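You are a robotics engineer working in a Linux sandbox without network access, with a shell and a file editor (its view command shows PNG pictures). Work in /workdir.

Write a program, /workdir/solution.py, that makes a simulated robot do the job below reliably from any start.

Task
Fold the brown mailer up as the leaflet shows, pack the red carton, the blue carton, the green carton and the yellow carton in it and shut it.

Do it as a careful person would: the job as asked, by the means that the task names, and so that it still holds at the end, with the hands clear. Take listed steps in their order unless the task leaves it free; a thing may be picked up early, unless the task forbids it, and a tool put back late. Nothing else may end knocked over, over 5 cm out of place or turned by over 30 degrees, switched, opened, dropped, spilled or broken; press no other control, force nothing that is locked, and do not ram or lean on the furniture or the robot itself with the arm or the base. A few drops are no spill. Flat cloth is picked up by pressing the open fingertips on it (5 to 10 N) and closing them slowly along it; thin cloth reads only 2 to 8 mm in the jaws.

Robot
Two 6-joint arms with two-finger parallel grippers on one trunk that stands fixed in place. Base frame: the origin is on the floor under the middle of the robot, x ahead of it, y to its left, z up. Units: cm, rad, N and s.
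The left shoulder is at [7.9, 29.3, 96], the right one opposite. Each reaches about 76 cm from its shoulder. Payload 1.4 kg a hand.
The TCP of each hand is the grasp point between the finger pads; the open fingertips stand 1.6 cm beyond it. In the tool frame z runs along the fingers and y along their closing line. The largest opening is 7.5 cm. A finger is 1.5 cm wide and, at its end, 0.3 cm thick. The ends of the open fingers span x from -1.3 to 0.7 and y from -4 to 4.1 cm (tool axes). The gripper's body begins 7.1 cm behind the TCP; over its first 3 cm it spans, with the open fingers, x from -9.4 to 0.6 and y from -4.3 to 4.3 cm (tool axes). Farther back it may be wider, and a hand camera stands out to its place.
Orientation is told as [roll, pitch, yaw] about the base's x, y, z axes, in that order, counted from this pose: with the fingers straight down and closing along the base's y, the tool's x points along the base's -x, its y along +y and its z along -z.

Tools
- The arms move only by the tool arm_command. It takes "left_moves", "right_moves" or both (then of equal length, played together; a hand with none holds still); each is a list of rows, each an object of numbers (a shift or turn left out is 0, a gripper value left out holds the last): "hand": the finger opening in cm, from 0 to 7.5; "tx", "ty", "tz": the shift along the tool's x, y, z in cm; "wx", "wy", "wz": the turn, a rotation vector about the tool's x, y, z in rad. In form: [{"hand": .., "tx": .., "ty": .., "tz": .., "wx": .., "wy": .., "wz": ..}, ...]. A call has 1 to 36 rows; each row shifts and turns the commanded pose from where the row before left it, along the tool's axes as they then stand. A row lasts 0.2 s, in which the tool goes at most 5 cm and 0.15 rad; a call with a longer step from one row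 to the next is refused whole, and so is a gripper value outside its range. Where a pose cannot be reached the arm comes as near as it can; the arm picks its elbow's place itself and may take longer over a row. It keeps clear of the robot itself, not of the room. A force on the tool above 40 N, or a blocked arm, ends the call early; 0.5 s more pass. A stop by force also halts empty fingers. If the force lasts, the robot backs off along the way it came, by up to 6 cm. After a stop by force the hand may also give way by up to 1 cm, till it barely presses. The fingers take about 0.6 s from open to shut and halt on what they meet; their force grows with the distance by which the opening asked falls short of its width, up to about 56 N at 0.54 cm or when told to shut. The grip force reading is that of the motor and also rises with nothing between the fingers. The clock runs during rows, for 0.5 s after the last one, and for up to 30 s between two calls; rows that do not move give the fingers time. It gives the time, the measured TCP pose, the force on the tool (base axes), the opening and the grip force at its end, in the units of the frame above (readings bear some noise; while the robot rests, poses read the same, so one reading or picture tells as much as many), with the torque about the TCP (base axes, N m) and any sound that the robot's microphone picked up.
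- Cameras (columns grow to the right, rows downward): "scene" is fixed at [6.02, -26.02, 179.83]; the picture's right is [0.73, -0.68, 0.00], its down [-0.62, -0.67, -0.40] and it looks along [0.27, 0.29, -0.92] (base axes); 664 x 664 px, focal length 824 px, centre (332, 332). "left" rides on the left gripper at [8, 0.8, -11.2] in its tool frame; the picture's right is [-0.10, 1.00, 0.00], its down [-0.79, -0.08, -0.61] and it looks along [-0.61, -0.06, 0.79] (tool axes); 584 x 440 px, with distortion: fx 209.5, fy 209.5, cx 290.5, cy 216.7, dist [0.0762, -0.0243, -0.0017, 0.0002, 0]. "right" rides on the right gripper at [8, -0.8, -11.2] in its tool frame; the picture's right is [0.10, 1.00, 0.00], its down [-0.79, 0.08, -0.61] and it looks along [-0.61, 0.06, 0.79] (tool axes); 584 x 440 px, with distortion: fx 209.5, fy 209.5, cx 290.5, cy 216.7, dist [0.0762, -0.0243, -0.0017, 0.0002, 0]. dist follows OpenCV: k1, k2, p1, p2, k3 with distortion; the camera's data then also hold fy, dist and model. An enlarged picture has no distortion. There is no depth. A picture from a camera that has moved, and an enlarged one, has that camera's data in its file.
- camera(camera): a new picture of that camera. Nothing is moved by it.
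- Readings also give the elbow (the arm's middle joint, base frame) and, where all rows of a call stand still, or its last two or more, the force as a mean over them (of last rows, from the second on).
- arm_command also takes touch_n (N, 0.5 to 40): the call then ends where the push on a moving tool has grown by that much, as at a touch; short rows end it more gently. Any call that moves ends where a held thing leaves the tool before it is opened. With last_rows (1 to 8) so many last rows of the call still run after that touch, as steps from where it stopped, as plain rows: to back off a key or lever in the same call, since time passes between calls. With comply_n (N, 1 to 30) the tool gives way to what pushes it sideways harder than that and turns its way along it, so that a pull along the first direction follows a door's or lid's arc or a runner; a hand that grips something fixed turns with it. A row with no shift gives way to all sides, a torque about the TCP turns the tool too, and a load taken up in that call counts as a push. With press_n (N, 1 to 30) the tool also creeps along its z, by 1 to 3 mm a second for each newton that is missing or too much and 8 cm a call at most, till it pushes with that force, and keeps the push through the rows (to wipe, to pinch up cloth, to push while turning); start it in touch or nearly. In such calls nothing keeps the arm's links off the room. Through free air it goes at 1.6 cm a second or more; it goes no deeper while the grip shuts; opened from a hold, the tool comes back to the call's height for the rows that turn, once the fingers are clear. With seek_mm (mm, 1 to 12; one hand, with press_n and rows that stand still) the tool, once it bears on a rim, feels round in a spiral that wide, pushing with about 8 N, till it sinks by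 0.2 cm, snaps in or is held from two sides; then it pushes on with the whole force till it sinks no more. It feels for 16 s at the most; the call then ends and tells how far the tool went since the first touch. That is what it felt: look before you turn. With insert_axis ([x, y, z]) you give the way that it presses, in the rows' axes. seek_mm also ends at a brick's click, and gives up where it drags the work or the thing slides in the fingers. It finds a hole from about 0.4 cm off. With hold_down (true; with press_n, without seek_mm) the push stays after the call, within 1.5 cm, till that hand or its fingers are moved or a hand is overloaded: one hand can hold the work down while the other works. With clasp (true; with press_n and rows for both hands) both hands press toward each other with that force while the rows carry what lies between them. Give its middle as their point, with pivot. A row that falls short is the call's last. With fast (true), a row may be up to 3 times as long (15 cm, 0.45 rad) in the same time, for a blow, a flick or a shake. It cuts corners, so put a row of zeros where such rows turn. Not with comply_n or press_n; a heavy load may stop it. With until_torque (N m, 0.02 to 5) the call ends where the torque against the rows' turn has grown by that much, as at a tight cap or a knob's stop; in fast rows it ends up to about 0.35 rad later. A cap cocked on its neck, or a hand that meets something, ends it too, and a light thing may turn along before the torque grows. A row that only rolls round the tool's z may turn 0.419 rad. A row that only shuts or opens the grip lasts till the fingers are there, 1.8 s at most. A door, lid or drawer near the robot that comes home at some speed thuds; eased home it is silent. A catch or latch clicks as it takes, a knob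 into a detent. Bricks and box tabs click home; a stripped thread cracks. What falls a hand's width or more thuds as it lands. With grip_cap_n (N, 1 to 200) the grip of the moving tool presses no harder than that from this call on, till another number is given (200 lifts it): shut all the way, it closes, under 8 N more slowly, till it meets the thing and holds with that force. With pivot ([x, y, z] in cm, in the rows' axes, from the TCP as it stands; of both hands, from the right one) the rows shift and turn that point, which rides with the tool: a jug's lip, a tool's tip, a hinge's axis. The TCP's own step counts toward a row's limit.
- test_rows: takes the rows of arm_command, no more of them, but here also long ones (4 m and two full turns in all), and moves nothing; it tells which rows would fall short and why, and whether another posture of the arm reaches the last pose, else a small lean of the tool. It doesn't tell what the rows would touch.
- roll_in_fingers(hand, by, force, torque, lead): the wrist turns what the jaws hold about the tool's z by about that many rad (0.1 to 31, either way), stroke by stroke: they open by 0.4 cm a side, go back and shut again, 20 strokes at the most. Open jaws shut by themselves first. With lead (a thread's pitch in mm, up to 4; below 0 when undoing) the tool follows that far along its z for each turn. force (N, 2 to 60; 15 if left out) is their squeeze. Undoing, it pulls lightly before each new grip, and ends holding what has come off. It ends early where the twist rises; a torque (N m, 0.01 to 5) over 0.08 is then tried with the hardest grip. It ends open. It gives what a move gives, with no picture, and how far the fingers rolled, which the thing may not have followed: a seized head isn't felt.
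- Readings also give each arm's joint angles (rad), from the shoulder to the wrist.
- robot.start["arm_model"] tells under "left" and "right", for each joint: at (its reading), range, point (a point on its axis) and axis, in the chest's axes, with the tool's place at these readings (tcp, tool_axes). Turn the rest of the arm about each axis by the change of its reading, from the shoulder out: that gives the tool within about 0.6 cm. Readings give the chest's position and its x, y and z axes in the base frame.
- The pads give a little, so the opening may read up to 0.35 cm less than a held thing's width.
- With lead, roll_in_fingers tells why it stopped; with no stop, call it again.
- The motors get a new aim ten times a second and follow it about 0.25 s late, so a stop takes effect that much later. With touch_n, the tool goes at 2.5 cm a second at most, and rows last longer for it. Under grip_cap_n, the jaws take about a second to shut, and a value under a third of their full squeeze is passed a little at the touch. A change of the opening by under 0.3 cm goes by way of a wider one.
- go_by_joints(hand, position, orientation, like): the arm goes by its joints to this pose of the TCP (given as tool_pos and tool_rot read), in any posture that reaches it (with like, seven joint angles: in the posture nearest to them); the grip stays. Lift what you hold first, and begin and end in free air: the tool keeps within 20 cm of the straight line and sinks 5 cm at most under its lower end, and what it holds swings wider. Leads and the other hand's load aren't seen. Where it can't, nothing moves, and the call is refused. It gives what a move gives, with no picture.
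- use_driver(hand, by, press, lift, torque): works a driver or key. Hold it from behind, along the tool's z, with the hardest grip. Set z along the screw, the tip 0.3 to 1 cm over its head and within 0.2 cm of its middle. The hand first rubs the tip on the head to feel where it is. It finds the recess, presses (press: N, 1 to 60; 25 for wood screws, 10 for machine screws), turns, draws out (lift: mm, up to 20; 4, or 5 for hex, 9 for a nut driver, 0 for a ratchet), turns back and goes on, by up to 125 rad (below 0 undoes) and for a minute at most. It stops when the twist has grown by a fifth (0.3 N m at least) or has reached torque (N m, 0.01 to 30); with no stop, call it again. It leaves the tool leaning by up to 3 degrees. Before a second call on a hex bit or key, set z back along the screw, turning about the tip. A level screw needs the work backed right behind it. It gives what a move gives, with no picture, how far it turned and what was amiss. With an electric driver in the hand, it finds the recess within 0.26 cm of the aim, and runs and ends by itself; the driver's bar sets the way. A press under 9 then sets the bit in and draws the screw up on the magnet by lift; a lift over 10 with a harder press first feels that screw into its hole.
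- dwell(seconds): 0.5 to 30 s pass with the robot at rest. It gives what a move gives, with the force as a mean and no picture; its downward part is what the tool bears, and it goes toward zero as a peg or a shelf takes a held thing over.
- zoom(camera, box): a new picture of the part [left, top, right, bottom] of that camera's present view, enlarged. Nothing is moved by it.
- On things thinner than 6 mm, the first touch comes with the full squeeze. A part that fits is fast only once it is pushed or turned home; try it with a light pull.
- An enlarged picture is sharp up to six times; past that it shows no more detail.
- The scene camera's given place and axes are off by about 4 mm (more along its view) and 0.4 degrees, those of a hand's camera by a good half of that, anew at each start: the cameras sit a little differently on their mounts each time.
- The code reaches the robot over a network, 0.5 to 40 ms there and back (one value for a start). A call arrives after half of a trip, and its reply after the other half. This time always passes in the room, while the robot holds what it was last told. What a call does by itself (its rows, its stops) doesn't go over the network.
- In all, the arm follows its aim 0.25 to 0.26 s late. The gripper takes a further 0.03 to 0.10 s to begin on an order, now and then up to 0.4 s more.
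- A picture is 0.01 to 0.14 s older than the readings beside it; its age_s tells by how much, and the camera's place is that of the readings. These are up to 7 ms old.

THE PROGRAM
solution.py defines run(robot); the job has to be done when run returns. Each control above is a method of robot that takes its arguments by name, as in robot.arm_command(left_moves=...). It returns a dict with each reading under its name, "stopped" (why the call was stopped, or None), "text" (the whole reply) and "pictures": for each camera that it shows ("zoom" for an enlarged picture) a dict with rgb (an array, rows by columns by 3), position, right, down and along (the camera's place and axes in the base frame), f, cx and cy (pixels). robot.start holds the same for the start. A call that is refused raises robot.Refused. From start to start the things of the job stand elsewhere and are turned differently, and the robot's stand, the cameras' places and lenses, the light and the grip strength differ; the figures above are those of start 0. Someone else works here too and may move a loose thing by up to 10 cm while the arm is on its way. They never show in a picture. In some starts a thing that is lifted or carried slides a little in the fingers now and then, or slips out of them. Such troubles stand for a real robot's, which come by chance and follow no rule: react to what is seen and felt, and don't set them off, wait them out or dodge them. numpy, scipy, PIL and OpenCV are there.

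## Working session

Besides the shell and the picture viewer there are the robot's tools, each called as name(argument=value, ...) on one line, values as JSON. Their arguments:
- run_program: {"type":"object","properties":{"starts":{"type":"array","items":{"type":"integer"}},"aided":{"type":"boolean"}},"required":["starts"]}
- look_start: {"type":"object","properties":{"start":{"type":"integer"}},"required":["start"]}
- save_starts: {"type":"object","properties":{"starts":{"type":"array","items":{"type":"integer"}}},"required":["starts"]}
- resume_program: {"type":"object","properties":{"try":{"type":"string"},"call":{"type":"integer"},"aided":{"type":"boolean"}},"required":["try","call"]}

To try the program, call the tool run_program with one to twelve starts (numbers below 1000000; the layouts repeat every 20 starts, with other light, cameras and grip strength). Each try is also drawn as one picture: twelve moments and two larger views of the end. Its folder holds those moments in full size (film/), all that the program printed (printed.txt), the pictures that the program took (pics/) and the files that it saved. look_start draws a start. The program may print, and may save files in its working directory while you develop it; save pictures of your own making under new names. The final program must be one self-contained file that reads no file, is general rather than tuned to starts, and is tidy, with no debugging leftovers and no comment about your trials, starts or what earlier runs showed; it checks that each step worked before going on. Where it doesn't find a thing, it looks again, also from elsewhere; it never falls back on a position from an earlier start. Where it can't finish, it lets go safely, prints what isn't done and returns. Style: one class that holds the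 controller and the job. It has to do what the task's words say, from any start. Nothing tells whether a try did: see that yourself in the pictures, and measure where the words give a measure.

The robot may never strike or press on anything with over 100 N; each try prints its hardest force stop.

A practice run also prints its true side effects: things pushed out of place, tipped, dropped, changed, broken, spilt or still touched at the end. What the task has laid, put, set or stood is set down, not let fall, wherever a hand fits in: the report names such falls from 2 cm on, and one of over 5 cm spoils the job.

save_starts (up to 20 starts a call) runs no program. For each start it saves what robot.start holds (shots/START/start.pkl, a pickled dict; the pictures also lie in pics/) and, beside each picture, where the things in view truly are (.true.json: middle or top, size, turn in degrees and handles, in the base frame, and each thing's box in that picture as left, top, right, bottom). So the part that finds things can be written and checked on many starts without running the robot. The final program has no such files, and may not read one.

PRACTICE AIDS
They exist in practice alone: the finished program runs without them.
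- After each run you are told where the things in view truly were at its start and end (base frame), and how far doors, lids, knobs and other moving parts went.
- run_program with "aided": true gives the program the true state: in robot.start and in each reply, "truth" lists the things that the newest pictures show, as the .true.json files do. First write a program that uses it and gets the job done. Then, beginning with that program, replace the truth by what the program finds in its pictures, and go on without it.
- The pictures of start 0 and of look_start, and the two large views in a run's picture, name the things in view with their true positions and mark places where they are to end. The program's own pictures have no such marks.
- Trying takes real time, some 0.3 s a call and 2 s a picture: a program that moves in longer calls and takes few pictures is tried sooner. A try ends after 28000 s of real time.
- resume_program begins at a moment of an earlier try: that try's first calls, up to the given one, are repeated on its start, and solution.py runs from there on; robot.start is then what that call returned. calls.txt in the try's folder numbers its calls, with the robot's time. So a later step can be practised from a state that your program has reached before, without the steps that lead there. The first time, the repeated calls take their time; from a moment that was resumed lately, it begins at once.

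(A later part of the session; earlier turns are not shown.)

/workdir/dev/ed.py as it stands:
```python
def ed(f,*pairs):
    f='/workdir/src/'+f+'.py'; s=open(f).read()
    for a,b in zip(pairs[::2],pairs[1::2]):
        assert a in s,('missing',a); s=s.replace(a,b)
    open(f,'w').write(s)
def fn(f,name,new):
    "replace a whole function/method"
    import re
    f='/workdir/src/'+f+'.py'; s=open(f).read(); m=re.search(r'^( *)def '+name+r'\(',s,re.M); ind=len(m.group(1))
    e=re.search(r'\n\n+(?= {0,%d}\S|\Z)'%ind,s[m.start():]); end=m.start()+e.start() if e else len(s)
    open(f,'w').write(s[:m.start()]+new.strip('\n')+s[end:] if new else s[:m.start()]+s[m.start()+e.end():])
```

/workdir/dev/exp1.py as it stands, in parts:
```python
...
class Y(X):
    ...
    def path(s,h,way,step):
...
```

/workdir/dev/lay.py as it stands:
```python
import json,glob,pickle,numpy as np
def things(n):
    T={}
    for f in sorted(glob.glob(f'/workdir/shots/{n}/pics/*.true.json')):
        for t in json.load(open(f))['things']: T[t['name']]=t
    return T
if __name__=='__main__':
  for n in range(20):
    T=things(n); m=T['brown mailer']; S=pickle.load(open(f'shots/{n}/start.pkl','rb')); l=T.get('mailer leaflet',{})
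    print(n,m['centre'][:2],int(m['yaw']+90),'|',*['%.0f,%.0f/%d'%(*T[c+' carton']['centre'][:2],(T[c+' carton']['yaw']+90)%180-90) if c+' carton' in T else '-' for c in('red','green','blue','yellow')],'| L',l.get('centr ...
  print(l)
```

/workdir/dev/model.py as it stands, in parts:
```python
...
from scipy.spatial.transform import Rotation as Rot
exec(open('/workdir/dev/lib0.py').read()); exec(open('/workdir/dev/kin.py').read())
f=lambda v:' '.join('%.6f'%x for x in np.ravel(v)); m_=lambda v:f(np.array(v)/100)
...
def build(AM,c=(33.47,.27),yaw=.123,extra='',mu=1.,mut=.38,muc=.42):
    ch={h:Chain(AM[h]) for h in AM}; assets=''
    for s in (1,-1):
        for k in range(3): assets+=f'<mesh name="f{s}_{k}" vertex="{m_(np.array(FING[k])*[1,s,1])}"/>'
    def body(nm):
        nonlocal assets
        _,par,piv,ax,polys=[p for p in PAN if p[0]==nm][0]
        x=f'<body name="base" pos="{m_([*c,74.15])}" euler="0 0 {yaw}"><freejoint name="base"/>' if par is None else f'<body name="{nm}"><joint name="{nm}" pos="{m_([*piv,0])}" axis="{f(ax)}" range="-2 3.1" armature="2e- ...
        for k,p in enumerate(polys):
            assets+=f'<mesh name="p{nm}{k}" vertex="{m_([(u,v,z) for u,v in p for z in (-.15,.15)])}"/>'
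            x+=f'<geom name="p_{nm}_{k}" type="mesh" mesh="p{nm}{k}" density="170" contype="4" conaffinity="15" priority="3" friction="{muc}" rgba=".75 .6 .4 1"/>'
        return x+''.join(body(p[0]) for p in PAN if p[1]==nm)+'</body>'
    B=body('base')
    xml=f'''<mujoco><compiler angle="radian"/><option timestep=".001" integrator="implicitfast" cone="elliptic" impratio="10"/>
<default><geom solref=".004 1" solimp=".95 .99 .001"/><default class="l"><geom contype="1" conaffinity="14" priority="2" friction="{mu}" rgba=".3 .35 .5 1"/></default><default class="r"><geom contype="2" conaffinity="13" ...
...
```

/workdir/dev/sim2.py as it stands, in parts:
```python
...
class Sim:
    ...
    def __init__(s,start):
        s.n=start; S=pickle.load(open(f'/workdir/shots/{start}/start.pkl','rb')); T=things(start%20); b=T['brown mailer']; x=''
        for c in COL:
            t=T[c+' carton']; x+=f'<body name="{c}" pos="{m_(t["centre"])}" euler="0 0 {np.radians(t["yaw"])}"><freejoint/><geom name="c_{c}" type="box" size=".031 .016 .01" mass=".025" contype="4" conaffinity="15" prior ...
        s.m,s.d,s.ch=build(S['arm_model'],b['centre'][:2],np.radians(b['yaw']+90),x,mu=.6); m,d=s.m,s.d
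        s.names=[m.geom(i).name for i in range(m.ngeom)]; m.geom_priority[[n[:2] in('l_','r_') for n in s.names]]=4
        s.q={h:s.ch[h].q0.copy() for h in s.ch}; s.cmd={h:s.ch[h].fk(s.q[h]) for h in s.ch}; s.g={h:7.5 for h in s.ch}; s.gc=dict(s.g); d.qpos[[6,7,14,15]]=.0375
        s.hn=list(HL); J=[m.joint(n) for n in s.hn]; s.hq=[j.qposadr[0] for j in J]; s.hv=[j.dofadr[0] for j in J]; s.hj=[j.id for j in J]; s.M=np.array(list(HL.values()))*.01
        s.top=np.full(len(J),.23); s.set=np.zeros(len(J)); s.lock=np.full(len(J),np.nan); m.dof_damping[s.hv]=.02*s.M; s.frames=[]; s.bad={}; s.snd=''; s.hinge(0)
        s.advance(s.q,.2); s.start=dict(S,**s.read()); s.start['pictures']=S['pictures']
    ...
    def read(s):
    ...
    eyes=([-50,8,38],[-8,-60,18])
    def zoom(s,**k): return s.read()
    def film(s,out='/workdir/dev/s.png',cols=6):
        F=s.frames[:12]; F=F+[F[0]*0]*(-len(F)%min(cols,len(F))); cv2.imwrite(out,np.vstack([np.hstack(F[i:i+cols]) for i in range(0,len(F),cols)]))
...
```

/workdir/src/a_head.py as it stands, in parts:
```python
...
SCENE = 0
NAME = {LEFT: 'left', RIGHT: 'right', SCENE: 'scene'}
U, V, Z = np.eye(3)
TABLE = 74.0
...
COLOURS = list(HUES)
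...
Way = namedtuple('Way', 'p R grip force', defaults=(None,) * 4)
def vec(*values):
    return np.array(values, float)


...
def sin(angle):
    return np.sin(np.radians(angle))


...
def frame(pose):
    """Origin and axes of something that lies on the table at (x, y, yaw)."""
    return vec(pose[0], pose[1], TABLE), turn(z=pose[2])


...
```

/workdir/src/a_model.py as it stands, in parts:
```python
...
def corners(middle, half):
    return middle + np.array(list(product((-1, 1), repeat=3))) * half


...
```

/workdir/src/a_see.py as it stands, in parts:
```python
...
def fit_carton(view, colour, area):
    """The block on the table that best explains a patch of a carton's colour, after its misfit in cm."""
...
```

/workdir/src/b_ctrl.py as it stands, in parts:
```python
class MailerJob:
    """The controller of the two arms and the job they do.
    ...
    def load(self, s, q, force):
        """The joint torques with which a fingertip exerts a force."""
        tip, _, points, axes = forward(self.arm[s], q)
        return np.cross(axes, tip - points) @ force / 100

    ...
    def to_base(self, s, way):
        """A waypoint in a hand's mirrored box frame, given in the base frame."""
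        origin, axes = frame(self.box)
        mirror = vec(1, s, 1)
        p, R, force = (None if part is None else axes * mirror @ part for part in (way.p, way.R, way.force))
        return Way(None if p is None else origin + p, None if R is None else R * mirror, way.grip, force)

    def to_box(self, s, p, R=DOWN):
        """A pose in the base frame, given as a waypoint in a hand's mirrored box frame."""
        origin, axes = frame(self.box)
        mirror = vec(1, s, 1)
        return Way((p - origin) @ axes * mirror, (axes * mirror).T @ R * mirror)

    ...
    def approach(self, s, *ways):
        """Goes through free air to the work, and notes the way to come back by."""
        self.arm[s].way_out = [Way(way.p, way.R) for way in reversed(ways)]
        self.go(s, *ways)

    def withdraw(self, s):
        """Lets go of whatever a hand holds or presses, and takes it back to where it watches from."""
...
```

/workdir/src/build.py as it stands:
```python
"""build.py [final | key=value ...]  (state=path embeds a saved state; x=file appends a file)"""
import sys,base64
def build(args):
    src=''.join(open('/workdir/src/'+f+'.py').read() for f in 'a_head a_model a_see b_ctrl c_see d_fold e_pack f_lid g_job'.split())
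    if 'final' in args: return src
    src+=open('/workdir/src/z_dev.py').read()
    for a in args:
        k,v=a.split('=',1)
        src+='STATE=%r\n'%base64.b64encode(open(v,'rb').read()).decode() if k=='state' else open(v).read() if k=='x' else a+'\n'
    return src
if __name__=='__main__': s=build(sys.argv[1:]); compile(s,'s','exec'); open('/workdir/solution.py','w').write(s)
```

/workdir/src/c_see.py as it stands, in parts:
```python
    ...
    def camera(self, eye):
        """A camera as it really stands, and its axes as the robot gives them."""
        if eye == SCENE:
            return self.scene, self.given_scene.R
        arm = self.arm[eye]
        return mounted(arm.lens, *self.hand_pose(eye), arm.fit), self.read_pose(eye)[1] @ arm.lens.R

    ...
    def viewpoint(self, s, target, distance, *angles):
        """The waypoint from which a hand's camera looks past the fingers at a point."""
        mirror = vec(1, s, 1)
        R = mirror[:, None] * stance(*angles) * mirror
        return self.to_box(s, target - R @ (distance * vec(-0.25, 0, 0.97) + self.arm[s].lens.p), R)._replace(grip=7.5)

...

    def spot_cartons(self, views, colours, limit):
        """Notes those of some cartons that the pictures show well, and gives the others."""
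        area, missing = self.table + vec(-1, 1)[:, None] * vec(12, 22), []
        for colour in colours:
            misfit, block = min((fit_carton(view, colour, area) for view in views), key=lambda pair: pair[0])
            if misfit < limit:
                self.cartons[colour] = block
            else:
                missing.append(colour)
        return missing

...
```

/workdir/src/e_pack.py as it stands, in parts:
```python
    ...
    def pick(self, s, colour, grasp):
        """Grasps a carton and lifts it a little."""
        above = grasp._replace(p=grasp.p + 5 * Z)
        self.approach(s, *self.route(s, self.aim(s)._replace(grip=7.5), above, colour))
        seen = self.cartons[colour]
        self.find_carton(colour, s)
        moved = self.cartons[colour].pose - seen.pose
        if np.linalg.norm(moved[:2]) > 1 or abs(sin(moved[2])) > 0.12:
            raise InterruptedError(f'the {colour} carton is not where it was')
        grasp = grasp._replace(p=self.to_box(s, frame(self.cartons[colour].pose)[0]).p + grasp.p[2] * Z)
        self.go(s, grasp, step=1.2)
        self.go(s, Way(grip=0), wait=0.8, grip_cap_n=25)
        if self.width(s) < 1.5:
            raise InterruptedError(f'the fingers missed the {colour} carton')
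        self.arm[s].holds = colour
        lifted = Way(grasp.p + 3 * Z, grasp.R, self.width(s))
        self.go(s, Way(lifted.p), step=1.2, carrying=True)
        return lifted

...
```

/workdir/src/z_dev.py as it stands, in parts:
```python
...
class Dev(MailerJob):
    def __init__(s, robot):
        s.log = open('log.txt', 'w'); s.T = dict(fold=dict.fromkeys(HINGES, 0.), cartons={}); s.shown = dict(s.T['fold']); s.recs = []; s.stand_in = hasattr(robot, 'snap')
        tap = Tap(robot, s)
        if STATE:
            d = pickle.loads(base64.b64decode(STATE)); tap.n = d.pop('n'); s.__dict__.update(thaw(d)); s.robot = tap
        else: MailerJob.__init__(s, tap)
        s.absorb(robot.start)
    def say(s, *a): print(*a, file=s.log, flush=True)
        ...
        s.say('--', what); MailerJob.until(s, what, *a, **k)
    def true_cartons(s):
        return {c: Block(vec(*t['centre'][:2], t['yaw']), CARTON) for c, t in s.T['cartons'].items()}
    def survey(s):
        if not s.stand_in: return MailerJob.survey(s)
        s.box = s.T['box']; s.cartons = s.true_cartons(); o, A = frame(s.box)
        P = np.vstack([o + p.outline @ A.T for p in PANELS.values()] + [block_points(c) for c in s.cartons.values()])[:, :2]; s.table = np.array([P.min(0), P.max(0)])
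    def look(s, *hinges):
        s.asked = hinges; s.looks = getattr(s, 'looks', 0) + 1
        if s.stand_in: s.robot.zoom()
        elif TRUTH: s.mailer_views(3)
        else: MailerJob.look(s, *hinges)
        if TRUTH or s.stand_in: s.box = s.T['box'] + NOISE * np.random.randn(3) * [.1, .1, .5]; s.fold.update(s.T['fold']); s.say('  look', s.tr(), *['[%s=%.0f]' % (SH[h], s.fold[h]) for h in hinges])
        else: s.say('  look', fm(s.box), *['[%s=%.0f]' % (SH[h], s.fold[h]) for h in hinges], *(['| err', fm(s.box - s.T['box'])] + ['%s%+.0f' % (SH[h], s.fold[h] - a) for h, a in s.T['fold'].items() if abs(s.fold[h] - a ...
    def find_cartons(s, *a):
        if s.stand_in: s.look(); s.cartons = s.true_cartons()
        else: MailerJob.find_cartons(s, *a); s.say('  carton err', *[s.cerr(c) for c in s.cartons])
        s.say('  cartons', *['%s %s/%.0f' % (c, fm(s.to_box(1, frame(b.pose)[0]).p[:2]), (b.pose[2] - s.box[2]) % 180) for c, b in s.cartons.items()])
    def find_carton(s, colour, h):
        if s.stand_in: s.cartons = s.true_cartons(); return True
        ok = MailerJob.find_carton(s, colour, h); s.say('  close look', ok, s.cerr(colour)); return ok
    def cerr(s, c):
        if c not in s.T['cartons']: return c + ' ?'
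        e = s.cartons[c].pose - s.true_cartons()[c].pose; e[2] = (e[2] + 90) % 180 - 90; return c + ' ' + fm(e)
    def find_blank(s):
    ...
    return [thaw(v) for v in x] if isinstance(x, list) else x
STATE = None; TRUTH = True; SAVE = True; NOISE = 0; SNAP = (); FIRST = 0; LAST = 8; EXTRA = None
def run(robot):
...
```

```bash
cd /workdir; cat > /tmp/c.py <<'EOF'
import cv2,json,numpy as np,glob
rows=[]
for n,cam in ((9,'scene'),(10,'scene'),(3,'scene'),(30,'scene'),(22,'scene'),(0,'left'),(2,'left'),(2,'right'),(12,'right'),(19,'right')):
    im=cv2.imread(f'shots/{n}/pics/000_{cam}.png'); T=json.load(open(f'shots/{n}/pics/000_{cam}.true.json')); T=T if isinstance(T,list) else T['things']
    for t in T:
        if t['name'].endswith('carton'):
            b=[v for k,v in t.items() if 'box' in k][0]; c=((b[0]+b[2])/2,(b[1]+b[3])/2); r=int(max(b[2]-b[0],b[3]-b[1])*1.4)+2
            rows.append(cv2.resize(cv2.getRectSubPix(im,(r,r),c),(160,160),interpolation=cv2.INTER_CUBIC))
rows+=[rows[0]*0]*(-len(rows)%8)
cv2.imwrite('/tmp/m.png',np.vstack([np.hstack(rows[i:i+8]) for i in range(0,len(rows),8)]))
EOF
python3 /tmp/c.py
```

```text
Traceback (most recent call last):
  File "/tmp/c.py", line 7, in <module>
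    b=[v for k,v in t.items() if 'box' in k][0]; c=((b[0]+b[2])/2,(b[1]+b[3])/2); r=int(max(b[2]-b[0],b[3]-b[1])*1.4)+2
      ~~~~~~~~~~~~~~~~~~~~~~~~~~~~~~~~~~~~~~^^^
IndexError: list index out of range
```

View /tmp/m.png

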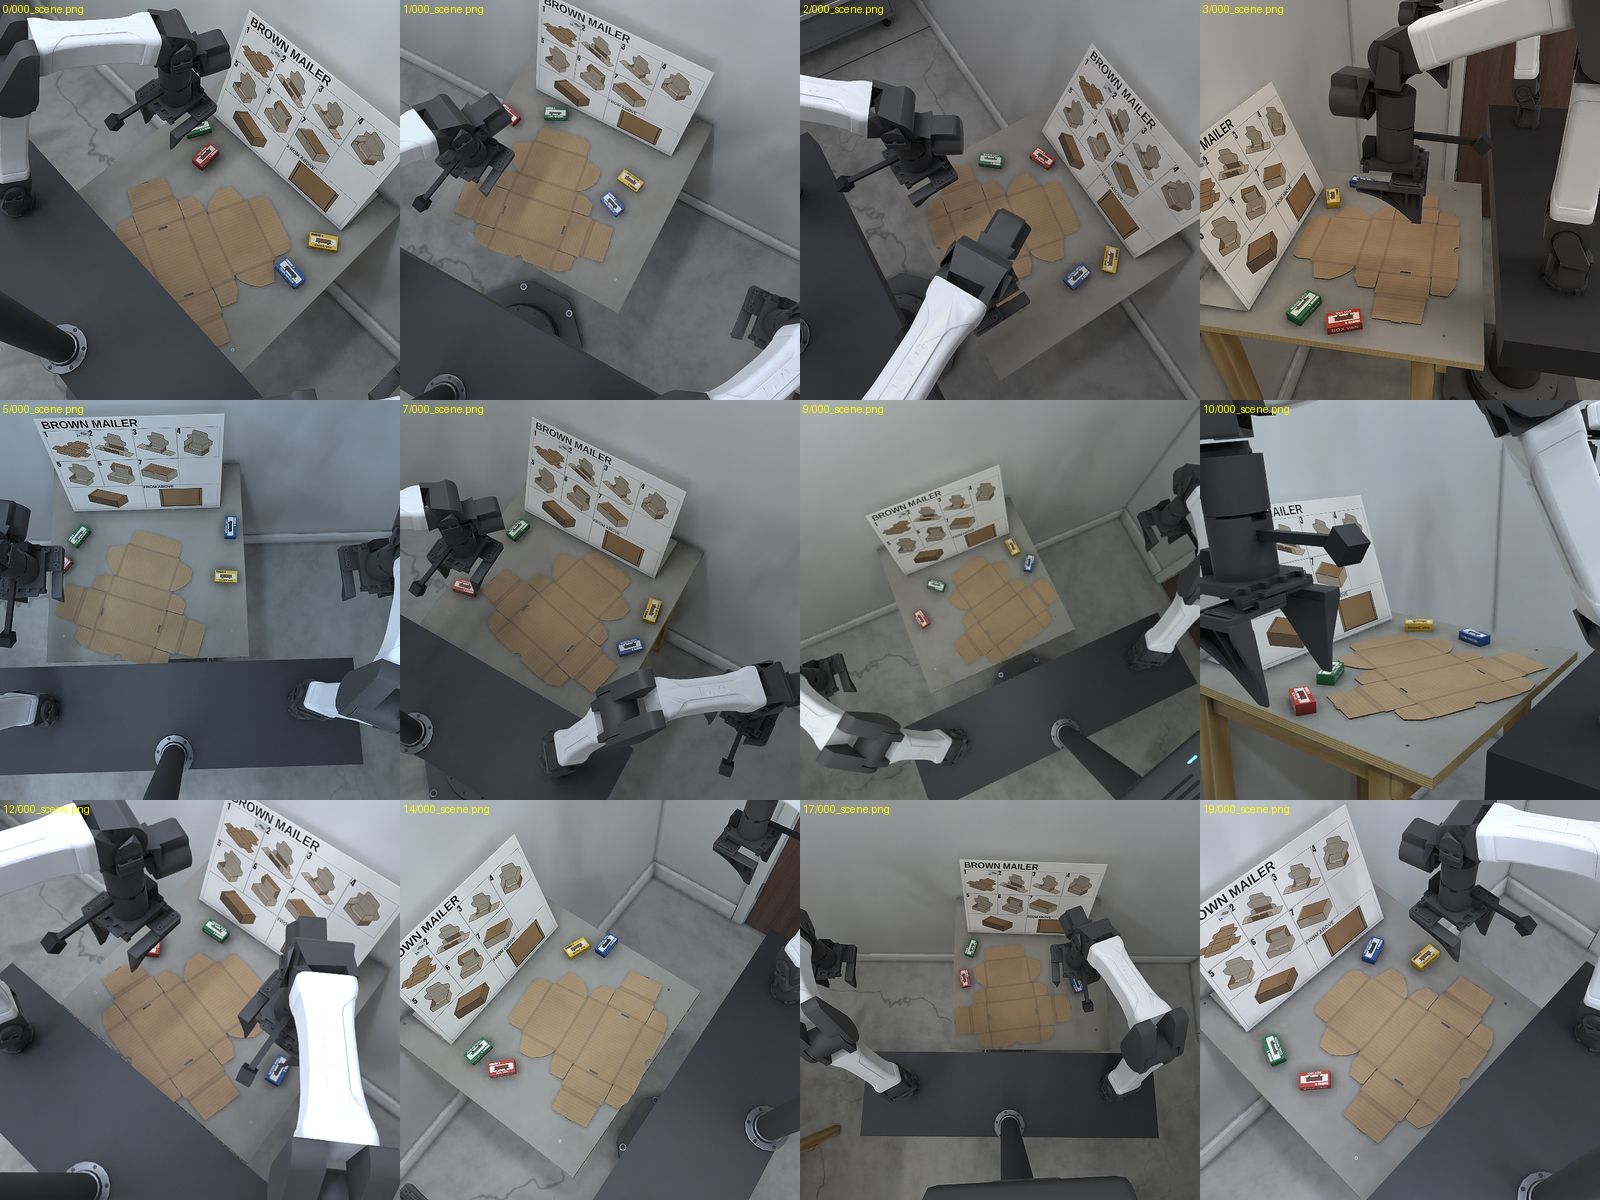

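```bash
cd /workdir; cat > /tmp/e.py <<'EOF'
import sys; sys.path.insert(0,'/workdir/dev')
from ed import *
fn('c_see','spot_cartons','''
    def carton_area(self):
        return self.table + vec(-1, 1)[:, None] * vec(10, 20)
''')
fn('c_see','find_cartons','''
    def find_cartons(self, colours=COLOURS):
        """Finds cartons with the scene camera; the hands look from several places for those that are hidden."""
        area = self.carton_area()
        best = {colour: self.see_carton(SCENE, colour, self.cartons.get(colour)) for colour in colours}
        for spot, eye in [(None, SCENE), *product((None, vec(0, 3, 0), vec(10, 16, 0), vec(-2, 16, 0)), SIDES)]:
            missing = [colour for colour in colours if best[colour][0] > (0.12 if spot is None else 0.25)]
            if not missing:
                break
            if spot is not None:
                self.approach(eye, self.viewpoint(eye, self.to_base(eye, Way(spot)).p, 40, -60, 15, 15))
            wide = self.view(eye, corners(vec(*area.mean(0), TABLE), vec(*np.ptp(area, axis=0) / 2, 0)))
            for colour in missing:
                found = self.see_carton(eye, colour, fit_carton(wide, colour, area)[1])
                best[colour] = min(best[colour], found, key=lambda pair: pair[0])
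            if spot is not None:
                self.withdraw(eye)
        for colour, (misfit, carton) in best.items():
            if misfit > 0.7:
                raise RuntimeError(f'the {colour} carton was not found')
            self.cartons[colour] = carton
''')
fn('c_see','find_carton','''
    def see_carton(self, eye, colour, guess):
        """Takes a close look at where a carton should be.  Gives the misfit and the block that is seen."""
        if guess is None:
            return np.inf, None
        view = self.view(eye, corners(frame(guess.pose)[0] + Z, vec(6, 6, 2)))
        return fit_carton(view, colour, self.carton_area())
''')
ed('e_pack','''        seen = self.cartons[colour]
        self.find_carton(colour, s)
        moved = self.cartons[colour].pose - seen.pose
        if np.linalg.norm(moved[:2]) > 1 or abs(sin(moved[2])) > 0.12:
            raise InterruptedError(f'the {colour} carton is not where it was')
        grasp = grasp._replace(p=self.to_box(s, frame(self.cartons[colour].pose)[0]).p + grasp.p[2] * Z)
''','''        misfit, seen = self.see_carton(s, colour, self.cartons[colour])
        moved = seen.pose - self.cartons[colour].pose if seen else None
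        if misfit > 0.4 or np.linalg.norm(moved[:2]) > 1 or abs(sin(moved[2])) > 0.12:
            raise InterruptedError(f'the {colour} carton is not where it was')
        grasp = grasp._replace(p=self.to_box(s, frame(seen.pose)[0]).p + grasp.p[2] * Z)
''')
fn('z_dev','find_carton','') if 0 else None
ed('z_dev','''    def find_carton(s, colour, h):
        if s.stand_in: s.cartons = s.true_cartons(); return True
        ok = MailerJob.find_carton(s, colour, h); s.say('  close look', ok, s.cerr(colour)); return ok
    def cerr(s, c):
        if c not in s.T['cartons']: return c + ' ?'
        e = s.cartons[c].pose -''','''    def see_carton(s, eye, colour, guess):
        if s.stand_in: return 0, s.true_cartons()[colour]
        m, b = MailerJob.see_carton(s, eye, colour, guess)
        if b: s.say('  see', NAME[eye], '%.2f' % m, s.cerr(colour, b), '' if b.size[2] == 2 else 'TIPPED')
        return m, b
    def cerr(s, c, b):
        if c not in s.T['cartons']: return c + ' ?'
        e = b.pose -''',"; s.say('  carton err', *[s.cerr(c) for c in s.cartons])","")
EOF
python3 /tmp/e.py; python3 src/build.py LAST=0 "EXTRA=lambda j:(j.survey(),j.mark('s'))"; sed -i 's/cone="elliptic" impratio="10"\/>/cone="elliptic" impratio="10" noslip_iterations="2"\/>/' dev/model.py
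```

```text
(no output)
```

run_program(starts=[9,10,14], aided=true)

```text
start 9: the program ran to its end; ended at 0 s after 0 calls; force stops 0; side effects: none; picture: runs/047_start9/film.png
truly, at the start (base frame, cm): brown mailer middle [35.4, 0.9, 74.1], turned -77.0 degrees; red carton middle [47.5, 28.6, 75.0], turned -169.0 degrees; brown mailer inside top [35.8, 1.0, 74.3], turned -77.0 degrees; blue carton middle [51.2, -15.0, 75.0], turned 146.0 degrees; green carton middle [56.9, 19.4, 75.0], turned 52.0 degrees; yellow carton middle [59.5, -12.0, 75.0], turned -178.0 degrees; brown mailer right inner wall middle [39.4, -16.3, 74.1], turned to -0.0 degrees (shut 90.0, open 0.0); brown mailer left inner wall middle [31.4, 18.1, 74.1], turned to -0.0 degrees (shut 90.0, open 0.0); brown mailer right wall top middle [38.8, -13.4, 74.1], turned to -0.0 degrees (shut 90.0, open 0.0); brown mailer left wall top middle [32.1, 15.2, 74.1], turned to -0.0 degrees (shut 90.0, open 0.0); brown mailer right front ear middle [30.3, -11.3, 74.1], turned to -0.0 degrees (shut 90.0, open 0.0); brown mailer right outer wall middle [38.1, -10.4, 74.1], turned to -0.0 degrees (shut 90.0, open 0.0)
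truly, at the end (base frame, cm): brown mailer middle [35.4, 0.9, 74.1], turned -77.0 degrees; red carton middle [47.5, 28.6, 75.0], turned -169.0 degrees; brown mailer inside top [35.8, 1.0, 74.3], turned -77.0 degrees; blue carton middle [51.2, -15.0, 75.0], turned 146.0 degrees; green carton middle [56.9, 19.4, 75.0], turned 52.0 degrees; yellow carton middle [59.5, -12.0, 75.0], turned -178.0 degrees; brown mailer right inner wall middle [39.4, -16.3, 74.1], turned to -0.0 degrees (shut 90.0, open 0.0); brown mailer left inner wall middle [31.4, 18.1, 74.1], turned to -0.0 degrees (shut 90.0, open 0.0); brown mailer right wall top middle [38.8, -13.4, 74.1], turned to -0.0 degrees (shut 90.0, open 0.0); brown mailer left wall top middle [32.1, 15.2, 74.1], turned to -0.0 degrees (shut 90.0, open 0.0); brown mailer right front ear middle [30.3, -11.3, 74.1], turned to -0.0 degrees (shut 90.0, open 0.0); brown mailer right outer wall middle [38.1, -10.4, 74.1], turned to -0.0 degrees (shut 90.0, open 0.0)
truly, parts that move: brown mailer right inner wall turns from 90 (shut) to 0 (open) degrees: -0 at the start, -0 to -0 on the way, -0 at the end; brown mailer left inner wall turns from 90 (shut) to 0 (open) degrees: -0 at the start, -0 to -0 on the way, -0 at the end; brown mailer right wall top turns from 90 (shut) to 0 (open) degrees: -0 at the start, -0 to -0 on the way, -0 at the end; brown mailer left wall top turns from 90 (shut) to 0 (open) degrees: -0 at the start, -0 to -0 on the way, -0 at the end; brown mailer right front ear turns from 90 (shut) to 0 (open) degrees: -0 at the start, -0 to -0 on the way, -0 at the end; brown mailer right outer wall turns from 90 (shut) to 0 (open) degrees: -0 at the start, -0 to -0 on the way, -0 at the end

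start 10: the program ran to its end; ended at 0 s after 0 calls; force stops 0; side effects: none; picture: runs/047_start10/film.png
truly, at the start (base frame, cm): brown mailer middle [41.6, 9.3, 74.1], turned -115.0 degrees; red carton middle [54.9, 30.6, 75.0], turned 147.0 degrees; brown mailer inside top [41.9, 9.1, 74.3], turned -115.0 degrees; blue carton middle [47.2, -12.3, 75.0], turned 166.0 degrees; green carton middle [58.8, 19.8, 75.0], turned -65.0 degrees; yellow carton middle [61.2, -12.1, 75.0], turned -148.0 degrees; brown mailer left front ear middle [39.0, 22.3, 74.1], turned to -0.0 degrees (shut 90.0, open 0.0); brown mailer left inner wall middle [48.9, 25.4, 74.1], turned to -0.0 degrees (shut 90.0, open 0.0); brown mailer left wall top middle [47.7, 22.6, 74.1], turned to -0.0 degrees (shut 90.0, open 0.0); brown mailer left outer wall middle [46.4, 19.8, 74.1], turned to -0.0 degrees (shut 90.0, open 0.0)
truly, at the end (base frame, cm): brown mailer middle [41.6, 9.3, 74.1], turned -115.0 degrees; red carton middle [54.9, 30.6, 75.0], turned 147.0 degrees; brown mailer inside top [41.9, 9.1, 74.3], turned -115.0 degrees; blue carton middle [47.2, -12.3, 75.0], turned 166.0 degrees; green carton middle [58.8, 19.8, 75.0], turned -65.0 degrees; yellow carton middle [61.2, -12.1, 75.0], turned -148.0 degrees; brown mailer left front ear middle [39.0, 22.3, 74.1], turned to -0.0 degrees (shut 90.0, open 0.0); brown mailer left inner wall middle [48.9, 25.4, 74.1], turned to -0.0 degrees (shut 90.0, open 0.0); brown mailer left wall top middle [47.7, 22.6, 74.1], turned to -0.0 degrees (shut 90.0, open 0.0); brown mailer left outer wall middle [46.4, 19.8, 74.1], turned to -0.0 degrees (shut 90.0, open 0.0)
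truly, parts that move: brown mailer left front ear turns from 90 (shut) to 0 (open) degrees: -0 at the start, -0 to -0 on the way, -0 at the end; brown mailer left inner wall turns from 90 (shut) to 0 (open) degrees: -0 at the start, -0 to -0 on the way, -0 at the end; brown mailer left wall top turns from 90 (shut) to 0 (open) degrees: -0 at the start, -0 to -0 on the way, -0 at the end; brown mailer left outer wall turns from 90 (shut) to 0 (open) degrees: -0 at the start, -0 to -0 on the way, -0 at the end

start 14: the program ran to its end; ended at 0 s after 0 calls; force stops 0; side effects: none; picture: runs/047_start14/film.png
truly, at the start (base frame, cm): brown mailer middle [33.5, 0.3, 74.1], turned -83.0 degrees; red carton middle [50.5, 20.3, 75.0], turned -134.0 degrees; brown mailer inside top [33.9, 0.3, 74.3], turned -83.0 degrees; blue carton middle [49.8, -21.6, 75.0], turned 89.0 degrees; green carton middle [58.0, 20.4, 75.0], turned 83.0 degrees; yellow carton middle [55.6, -16.1, 75.0], turned -110.0 degrees; brown mailer right inner wall middle [35.6, -17.3, 74.1], turned to -0.0 degrees (shut 90.0, open 0.0); brown mailer left inner wall middle [31.3, 17.8, 74.1], turned to -0.0 degrees (shut 90.0, open 0.0); brown mailer right wall top middle [35.3, -14.3, 74.1], turned to -0.0 degrees (shut 90.0, open 0.0); brown mailer right front ear middle [27.1, -11.3, 74.1], turned to -0.0 degrees (shut 90.0, open 0.0); brown mailer left wall top middle [31.7, 14.8, 74.1], turned to -0.0 degrees (shut 90.0, open 0.0); brown mailer right outer wall middle [34.9, -11.3, 74.1], turned to -0.0 degrees (shut 90.0, open 0.0)
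truly, at the end (base frame, cm): brown mailer middle [33.5, 0.3, 74.1], turned -83.0 degrees; red carton middle [50.5, 20.3, 75.0], turned -134.0 degrees; brown mailer inside top [33.9, 0.3, 74.3], turned -83.0 degrees; blue carton middle [49.8, -21.6, 75.0], turned 89.0 degrees; green carton middle [58.0, 20.4, 75.0], turned 83.0 degrees; yellow carton middle [55.6, -16.1, 75.0], turned -110.0 degrees; brown mailer right inner wall middle [35.6, -17.3, 74.1], turned to -0.0 degrees (shut 90.0, open 0.0); brown mailer left inner wall middle [31.3, 17.8, 74.1], turned to -0.0 degrees (shut 90.0, open 0.0); brown mailer right wall top middle [35.3, -14.3, 74.1], turned to -0.0 degrees (shut 90.0, open 0.0); brown mailer right front ear middle [27.1, -11.3, 74.1], turned to -0.0 degrees (shut 90.0, open 0.0); brown mailer left wall top middle [31.7, 14.8, 74.1], turned to -0.0 degrees (shut 90.0, open 0.0); brown mailer right outer wall middle [34.9, -11.3, 74.1], turned to -0.0 degrees (shut 90.0, open 0.0)
truly, parts that move: brown mailer right inner wall turns from 90 (shut) to 0 (open) degrees: -0 at the start, -0 to -0 on the way, -0 at the end; brown mailer left inner wall turns from 90 (shut) to 0 (open) degrees: -0 at the start, -0 to -0 on the way, -0 at the end; brown mailer right wall top turns from 90 (shut) to 0 (open) degrees: -0 at the start, -0 to -0 on the way, -0 at the end; brown mailer right front ear turns from 90 (shut) to 0 (open) degrees: -0 at the start, -0 to -0 on the way, -0 at the end; brown mailer left wall top turns from 90 (shut) to 0 (open) degrees: -0 at the start, -0 to -0 on the way, -0 at the end; brown mailer right outer wall turns from 90 (shut) to 0 (open) degrees: -0 at the start, -0 to -0 on the way, -0 at the end
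```

```bash
cd /workdir; for d in runs/046*; do echo $d; grep -v " park \| calibrate \| withdraw \| approach " $d/log.txt | cut -c1-220; done
```

```text
runs/046*grep: runs/046*/log.txt: No such file or directory
```

```bash
cd /workdir; cat runs/047_start9/log.txt | tail -8; cat > /tmp/e.py <<'EOF'
s=open('/workdir/dev/sim2.py').read()
s=s.replace("    def zoom(s,**k): return s.read()\n","""    def camera(s,camera): return s.zoom(camera,None)
    def zoom(s,camera=None,box=None):
        if not camera: return s.read()
        c=s.S['pictures'][camera]; p=np.array(c['position']); A=np.array([c['right'],c['down'],c['along']]).T; H,W=c['rgb'].shape[:2]
        if camera!='scene':
            R=Rot.from_euler('xyz',s.S[camera+'_tool_rot']).as_matrix()@R0; o=0 if camera=='left' else 8; p1,R1=s.ch[camera].fk(s.d.qpos[o:o+6]); p=p1+R1@R.T@(p-s.S[camera+'_tool_pos']); A=R1@R.T@A
        l,t,r,b=box or (0,0,W,H); assert 0<=l<r<=W and 0<=t<b<=H; k=420/max(r-l,b-t); w,h=int((r-l)*k),int((b-t)*k); f,cx,cy=c['f']*k,(c['cx']-l)*k,(c['cy']-t)*k
        x,y=np.meshgrid(np.arange(w)+.5,np.arange(h)+.5); V=np.stack([(x-cx)/f,(y-cy)/f,x*0+1],-1).reshape(-1,3)@A.T; V/=np.linalg.norm(V,axis=1)[:,None]; n=len(V); gid=np.zeros(n,np.int32); N=np.zeros(n*3); m=s.m
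        m.geom_group[:]=[n_[:5] in(camera[0]+'_cam',camera[0]+'_sta') for n_ in s.names]; mujoco.mj_multiRay(m,s.d,p/100,V.ravel(),np.array([1,0,0,0,0,0],np.uint8),1,-1,gid,np.zeros(n),N,n,3.)
        col=m.geom_rgba[:,:3].copy(); col[[n_[:2] in('l_','r_') for n_ in s.names]]=.2; im=np.where(gid[:,None]<0,.5,col[gid]*(.7+.3*(N.reshape(-1,3)@[-.45,.35,.8]))[:,None])*255
        return dict(s.read(),pictures={'zoom' if box else camera:dict(rgb=im.reshape(h,w,3).astype('u1'),position=p,right=A[:,0],down=A[:,1],along=A[:,2],f=f,cx=cx,cy=cy)})
""").replace("s.n=start; S=","s.n=start; s.S=S=")
open('/workdir/dev/sim2.py','w').write(s)
import sys; sys.path.insert(0,'/workdir/dev')
from ed import *
ed('z_dev',"if not s.stand_in: return MailerJob.survey(s)","if not s.blind(): return MailerJob.survey(s)","if s.stand_in: s.robot.zoom()","if s.blind(): s.robot.zoom()","if TRUTH or s.stand_in:","if TRUTH or s.blind():",
"if s.stand_in: s.look();","if s.blind(): s.look();","if s.stand_in: return 0,","if s.blind(): return 0,","    def true_cartons(s):","    def blind(s): return s.stand_in and not RENDER\n    def true_cartons(s):","STATE = None;","RENDER = False; STATE = None;")
EOF
python3 /tmp/e.py; cd dev;  time python3 sim2.py 14 0 1 RENDER=1; tail -8 /tmp/s14/log.txt | cut -c1-200
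```

```text
    EXTRA=lambda j:(j.survey(),j.mark('s'))
                               ~~~~~~^^^^^
  File "solution.py", line 1503, in mark
    if s.stand_in: s.robot.r.dump(name)
                   ~~~~~~~~~~~~~~^^^^^^
TypeError: Robot.__getattr__.<locals>.call() takes 0 positional arguments but 1 was given

END box 35.4,0.9,13.0/0
71 76 withdraw r @0.0,24.0,14.0 e-0.0,0.0,-0.0 F-7,-1,-0 w7.50  box 33.5,0.3,6.9/0
  see left 0.05 red 0.0,-0.0,0.0 
  see left 0.10 blue -0.0,-0.0,-1.8 
  see left 0.04 green 0.0,-0.0,0.3 
  see left 0.05 yellow 0.0,-0.0,-1.2 
  cartons red 19.3,17.8/39 blue 13.5,-23.7/80 green 26.8,17.0/76 yellow 20.0,-19.0/62
== MARK 1 call 79 t 76.1 box 33.5,0.3,6.9/0
END box 33.5,0.3,6.9/0
real	0m26.869s
user	0m26.740s
sys	0m0.104s
```

```bash
cd /workdir; sed -i "s/hasattr(robot, 'snap')/type(robot).__name__ == 'Sim'/" src/z_dev.py; grep "CAL\|HIT\|STRAIN\|blank\|calibrate l" /tmp/s14/log.txt | cut -c1-110; python3 src/build.py LAST=0 "EXTRA=lambda j:(j.survey(),j.mark('s'))"; (cd dev; python3 sim2.py 14 1 5 > /tmp/o.txt 2>&1 &)
```

```text
  blank 33.41,0.12,7.00 box 33.5,0.3,7.0/0
4 5 calibrate l @5.6,10.4,17.9 e-0.0,-0.0,0.0 F-7,3,-1 w7.50  box 33.5,0.3,7.0/0
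6 6 calibrate l @5.0,10.5,9.6 e-0.0,0.0,-0.0 F2,-1,3 w7.50  box 33.5,0.3,7.0/0
8 8 calibrate l @9.3,4.2,9.2 e-0.0,-0.1,0.0 F-11,4,-1 w7.50  box 33.5,0.3,7.0/0
10 10 calibrate l @6.8,-0.0,10.5 e-0.1,-0.1,0.0 F-11,10,-2 w7.50  box 33.5,0.3,7.0/0
12 12 calibrate l @0.4,2.6,15.6 e0.0,-0.0,0.0 F6,-5,2 w7.50  box 33.5,0.3,7.0/0
14 15 calibrate l @1.5,-1.8,10.7 e-0.0,-0.0,0.0 F-4,9,-1 w7.50  box 33.5,0.3,7.0/0
16 17 calibrate l @2.7,0.8,18.1 e0.0,0.0,0.0 F-8,10,-4 w7.50  box 33.5,0.3,7.0/0
18 19 calibrate l @3.8,-2.2,10.1 e-0.0,-0.0,-0.0 F-8,14,-3 w7.50  box 33.5,0.3,7.0/0
20 22 calibrate l @-2.7,2.7,15.8 e0.0,-0.0,0.0 F3,-6,1 w7.50  box 33.5,0.3,7.0/0
22 24 calibrate l @0.9,7.3,14.5 e0.0,-0.0,0.0 F-6,4,-1 w7.50  box 33.5,0.3,7.0/0
24 26 calibrate l @6.2,2.7,10.5 e0.0,0.0,0.0 F-8,6,-1 w7.50  box 33.5,0.3,7.0/0
26 28 calibrate l @5.9,14.9,8.5 e-0.0,0.0,-0.0 F0,-2,3 w7.50  box 33.5,0.3,7.0/0
28 30 calibrate l @1.9,8.6,9.4 e0.0,-0.0,0.0 F7,-2,-2 w7.50  box 33.5,0.3,7.0/0
30 32 calibrate l @6.3,6.8,11.0 e0.0,0.0,0.0 F-8,2,-0 w7.50  box 33.5,0.3,7.0/0
32 34 calibrate l @3.8,14.3,13.9 e0.0,0.0,0.0 F7,-0,-0 w7.50  box 33.5,0.3,7.0/0
34 35 calibrate l @3.8,14.3,19.9 e0.0,-0.0,0.1 F-1,-1,-3 w7.50  box 33.5,0.3,7.0/0
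  CAL left 15 rms 0.02,0.02,0.02,0.04,0.05,0.04 fit -0.0,0.1,-0.0,0.0,-0.0,-0.1,0.0,-0.0,-0.0,-0.4,-0.2,-0.0,0
  blank 33.50,0.26,7.04 box 33.5,0.3,7.0/0
  CAL right 14 rms 0.02,0.02,0.02,0.07,0.05,0.05 fit 0.0,-0.0,0.1,0.1,-0.1,0.1,-0.0,-0.0,-0.1,-0.4,-0.2,-0.0,0
  blank 33.51,0.26,6.95 box 33.5,0.3,6.9/0
```

run_program(starts=[10,14], aided=true)

```text
start 10: the program ran to its end; ended at 90 s after 84 calls; force stops 0; side effects: none; picture: runs/048_start10/film.png
truly, at the start (base frame, cm): brown mailer middle [41.6, 9.3, 74.1], turned -115.0 degrees; red carton middle [54.9, 30.6, 75.0], turned 147.0 degrees; brown mailer inside top [41.9, 9.1, 74.3], turned -115.0 degrees; blue carton middle [47.2, -12.3, 75.0], turned 166.0 degrees; green carton middle [58.8, 19.8, 75.0], turned -65.0 degrees; yellow carton middle [61.2, -12.1, 75.0], turned -148.0 degrees; brown mailer left front ear middle [39.0, 22.3, 74.1], turned to -0.0 degrees (shut 90.0, open 0.0); brown mailer left inner wall middle [48.9, 25.4, 74.1], turned to -0.0 degrees (shut 90.0, open 0.0); brown mailer left wall top middle [47.7, 22.6, 74.1], turned to -0.0 degrees (shut 90.0, open 0.0); brown mailer left outer wall middle [46.4, 19.8, 74.1], turned to -0.0 degrees (shut 90.0, open 0.0)
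truly, at the end (base frame, cm): brown mailer middle [41.6, 9.3, 74.1], turned -115.0 degrees; red carton middle [54.9, 30.6, 75.0], turned 147.0 degrees; brown mailer inside top [41.9, 9.1, 74.3], turned -115.0 degrees; blue carton middle [47.2, -12.3, 75.0], turned 166.0 degrees; green carton middle [58.8, 19.8, 75.0], turned -65.0 degrees; yellow carton middle [61.2, -12.1, 75.0], turned -148.0 degrees; brown mailer left inner wall middle [48.9, 25.4, 74.1], turned to -0.0 degrees (shut 90.0, open 0.0); brown mailer right inner wall middle [34.2, -6.8, 74.1], turned to -0.0 degrees (shut 90.0, open 0.0); brown mailer left wall top middle [47.7, 22.6, 74.1], turned to -0.0 degrees (shut 90.0, open 0.0); brown mailer right wall top middle [35.5, -4.1, 74.1], turned to -0.0 degrees (shut 90.0, open 0.0); brown mailer left outer wall middle [46.4, 19.8, 74.1], turned to -0.0 degrees (shut 90.0, open 0.0); brown mailer right outer wall middle [36.8, -1.3, 74.1], turned to -0.0 degrees (shut 90.0, open 0.0); brown mailer left front ear middle [39.0, 22.3, 74.1], turned to -0.0 degrees (shut 90.0, open 0.0); brown mailer left back ear middle [53.1, 15.8, 74.1], turned to 0.0 degrees (shut 90.0, open 0.0); brown mailer right front ear middle [30.1, 2.7, 74.1], turned to -0.0 degrees (shut 90.0, open 0.0); brown mailer right back ear middle [44.2, -3.7, 74.1], turned to 0.0 degrees (shut 90.0, open 0.0)
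truly, parts that move: brown mailer left front ear turns from 90 (shut) to 0 (open) degrees: -0 at the start, -0 to -0 on the way, -0 at the end; brown mailer left inner wall turns from 90 (shut) to 0 (open) degrees: -0 at the start, -0 to -0 on the way, -0 at the end; brown mailer left wall top turns from 90 (shut) to 0 (open) degrees: -0 at the start, -0 to -0 on the way, -0 at the end; brown mailer left outer wall turns from 90 (shut) to 0 (open) degrees: -0 at the start, -0 to -0 on the way, -0 at the end; brown mailer front wall turns from 90 (shut) to 0 (open) degrees: 0 at the start, 0 to 0 on the way, 0 at the end; brown mailer left back ear turns from 90 (shut) to 0 (open) degrees: 0 at the start, 0 to 0 on the way, 0 at the end; brown mailer back wall turns from 90 (shut) to 0 (open) degrees: -0 at the start, -0 to -0 on the way, -0 at the end; brown mailer left lid wing turns from 90 (shut) to 0 (open) degrees: 0 at the start, 0 to 0 on the way, 0 at the end

start 14: the program ran to its end; ended at 86 s after 76 calls; force stops 0; side effects: none; picture: runs/048_start14/film.png
truly, at the start (base frame, cm): brown mailer middle [33.5, 0.3, 74.1], turned -83.0 degrees; red carton middle [50.5, 20.3, 75.0], turned -134.0 degrees; brown mailer inside top [33.9, 0.3, 74.3], turned -83.0 degrees; blue carton middle [49.8, -21.6, 75.0], turned 89.0 degrees; green carton middle [58.0, 20.4, 75.0], turned 83.0 degrees; yellow carton middle [55.6, -16.1, 75.0], turned -110.0 degrees; brown mailer right inner wall middle [35.6, -17.3, 74.1], turned to -0.0 degrees (shut 90.0, open 0.0); brown mailer left inner wall middle [31.3, 17.8, 74.1], turned to -0.0 degrees (shut 90.0, open 0.0); brown mailer right wall top middle [35.3, -14.3, 74.1], turned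 to -0.0 degrees (shut 90.0, open 0.0); brown mailer right front ear middle [27.1, -11.3, 74.1], turned to -0.0 degrees (shut 90.0, open 0.0); brown mailer left wall top middle [31.7, 14.8, 74.1], turned to -0.0 degrees (shut 90.0, open 0.0); brown mailer right outer wall middle [34.9, -11.3, 74.1], turned to -0.0 degrees (shut 90.0, open 0.0)
truly, at the end (base frame, cm): brown mailer middle [33.5, 0.3, 74.1], turned -83.0 degrees; red carton middle [50.5, 20.3, 75.0], turned -134.0 degrees; brown mailer inside top [33.9, 0.3, 74.3], turned -83.0 degrees; blue carton middle [49.8, -21.6, 75.0], turned 89.0 degrees; green carton middle [58.0, 20.4, 75.0], turned 83.0 degrees; yellow carton middle [55.6, -16.1, 75.0], turned -110.0 degrees; brown mailer left inner wall middle [31.3, 17.8, 74.1], turned to -0.0 degrees (shut 90.0, open 0.0); brown mailer right inner wall middle [35.6, -17.3, 74.1], turned to -0.0 degrees (shut 90.0, open 0.0); brown mailer left wall top middle [31.7, 14.8, 74.1], turned to -0.0 degrees (shut 90.0, open 0.0); brown mailer right wall top middle [35.3, -14.3, 74.1], turned to -0.0 degrees (shut 90.0, open 0.0); brown mailer left outer wall middle [32.1, 11.8, 74.1], turned to -0.0 degrees (shut 90.0, open 0.0); brown mailer right outer wall middle [34.9, -11.3, 74.1], turned to -0.0 degrees (shut 90.0, open 0.0); brown mailer left front ear middle [24.5, 10.0, 74.1], turned to -0.0 degrees (shut 90.0, open 0.0); brown mailer left back ear middle [39.9, 11.9, 74.1], turned to 0.0 degrees (shut 90.0, open 0.0); brown mailer right front ear middle [27.1, -11.3, 74.1], turned to -0.0 degrees (shut 90.0, open 0.0); brown mailer right back ear middle [42.5, -9.4, 74.1], turned to 0.0 degrees (shut 90.0, open 0.0)
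truly, parts that move: brown mailer right inner wall turns from 90 (shut) to 0 (open) degrees: -0 at the start, -0 to -0 on the way, -0 at the end; brown mailer left inner wall turns from 90 (shut) to 0 (open) degrees: -0 at the start, -0 to -0 on the way, -0 at the end; brown mailer right wall top turns from 90 (shut) to 0 (open) degrees: -0 at the start, -0 to -0 on the way, -0 at the end; brown mailer right front ear turns from 90 (shut) to 0 (open) degrees: -0 at the start, -0 to -0 on the way, -0 at the end; brown mailer left wall top turns from 90 (shut) to 0 (open) degrees: -0 at the start, -0 to -0 on the way, -0 at the end; brown mailer right outer wall turns from 90 (shut) to 0 (open) degrees: -0 at the start, -0 to -0 on the way, -0 at the end; brown mailer left outer wall turns from 90 (shut) to 0 (open) degrees: -0 at the start, -0 to -0 on the way, -0 at the end; brown mailer left front ear turns from 90 (shut) to 0 (open) degrees: -0 at the start, -0 to -0 on the way, -0 at the end
```

```bash
cd /workdir; for d in runs/048*; do echo $d; grep -v " park \| calibrate \| withdraw \| approach " $d/log.txt | cut -c1-220; done
```

```text
runs/048_start10
  blank 41.31,9.14,-24.70 box 41.6,9.3,-25.0/0
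  CAL left 14 rms 0.09,0.07,0.06,0.12,0.11,0.14 fit -0.5,1.1,0.2,4.6,-0.6,-0.3,0.0,-0.0,-0.0,-0.2,-0.4,-0.0,1.9,0.4,0.3,0.3,-0.8,-1.2,-0.1,-0.3,0.7,0.0,-0.1,0.1
  blank 41.62,9.26,-25.01 box 41.6,9.3,-25.0/0
  CAL right 14 rms 0.06,0.07,0.05,0.07,0.13,0.10 fit -0.3,0.2,-0.2,-2.5,-0.4,0.5,0.0,-0.0,-0.0,-0.2,-0.1,-0.0,-1.0,0.0,0.2,0.1,-0.6,-0.5,-0.3,0.2,0.2,-0.0,-0.0,-0.0
  blank 41.64,9.24,-25.02 box 41.6,9.3,-25.0/0
  see scene 0.47 red -0.8,0.6,-0.8 
  see scene 0.34 blue -0.3,0.1,3.1 
  see scene 0.71 green -0.5,1.1,-6.7 
  see scene 0.38 yellow -0.4,0.1,-2.0 
  see left 0.04 red 0.3,0.0,-0.8 
  see left 0.17 blue -0.2,0.1,1.0 
  see left 0.05 green 0.1,-0.1,-1.2 
  see left 0.21 yellow -0.3,0.2,-2.0 
  see right 0.06 blue -0.7,-0.2,-0.6 
  see right 0.28 yellow -1.0,-0.3,1.8 
  cartons red 3.2,25.1/171 blue 13.6,-17.6/10 green 11.2,16.8/139 yellow 26.4,-11.0/55
== MARK s call 84 t 88.2 box 41.6,9.3,-25.0/0
END box 41.6,9.3,-25.0/0
runs/048_start14
  blank 33.35,-0.21,6.84 box 33.5,0.3,7.0/0
  CAL left 14 rms 0.06,0.06,0.05,0.12,0.10,0.13 fit 0.0,0.3,0.3,-0.5,0.6,-2.5,-0.0,-0.0,0.0,-0.1,-0.1,-0.0,0.4,-0.2,0.4,-0.1,-1.0,-0.1,0.3,-0.2,-0.2,-0.0,0.1,0.1
  blank 33.35,0.07,7.04 box 33.5,0.3,7.0/0
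  CAL right 13 rms 0.04,0.05,0.03,0.12,0.09,0.08 fit 0.5,0.3,-0.2,-0.7,1.8,2.3,0.0,-0.0,0.0,-0.2,-0.2,-0.0,-0.1,-0.2,0.2,-0.1,-0.7,0.1,-0.3,-0.1,0.3,0.1,0.1,0.0
  blank 33.33,-0.05,7.05 box 33.5,0.3,7.0/0
  see scene 0.07 red -0.2,-0.4,-0.2 
  see scene 0.03 blue -0.2,-0.3,0.2 
  see scene 0.03 green -0.4,-0.4,0.4 
  see scene 0.02 yellow -0.2,-0.3,0.3 
  cartons red 19.3,17.8/39 blue 13.5,-23.7/82 green 26.6,16.9/76 yellow 19.9,-18.9/63
== MARK s call 76 t 85.6 box 33.5,0.3,7.0/0
END box 33.5,0.3,7.0/0
```

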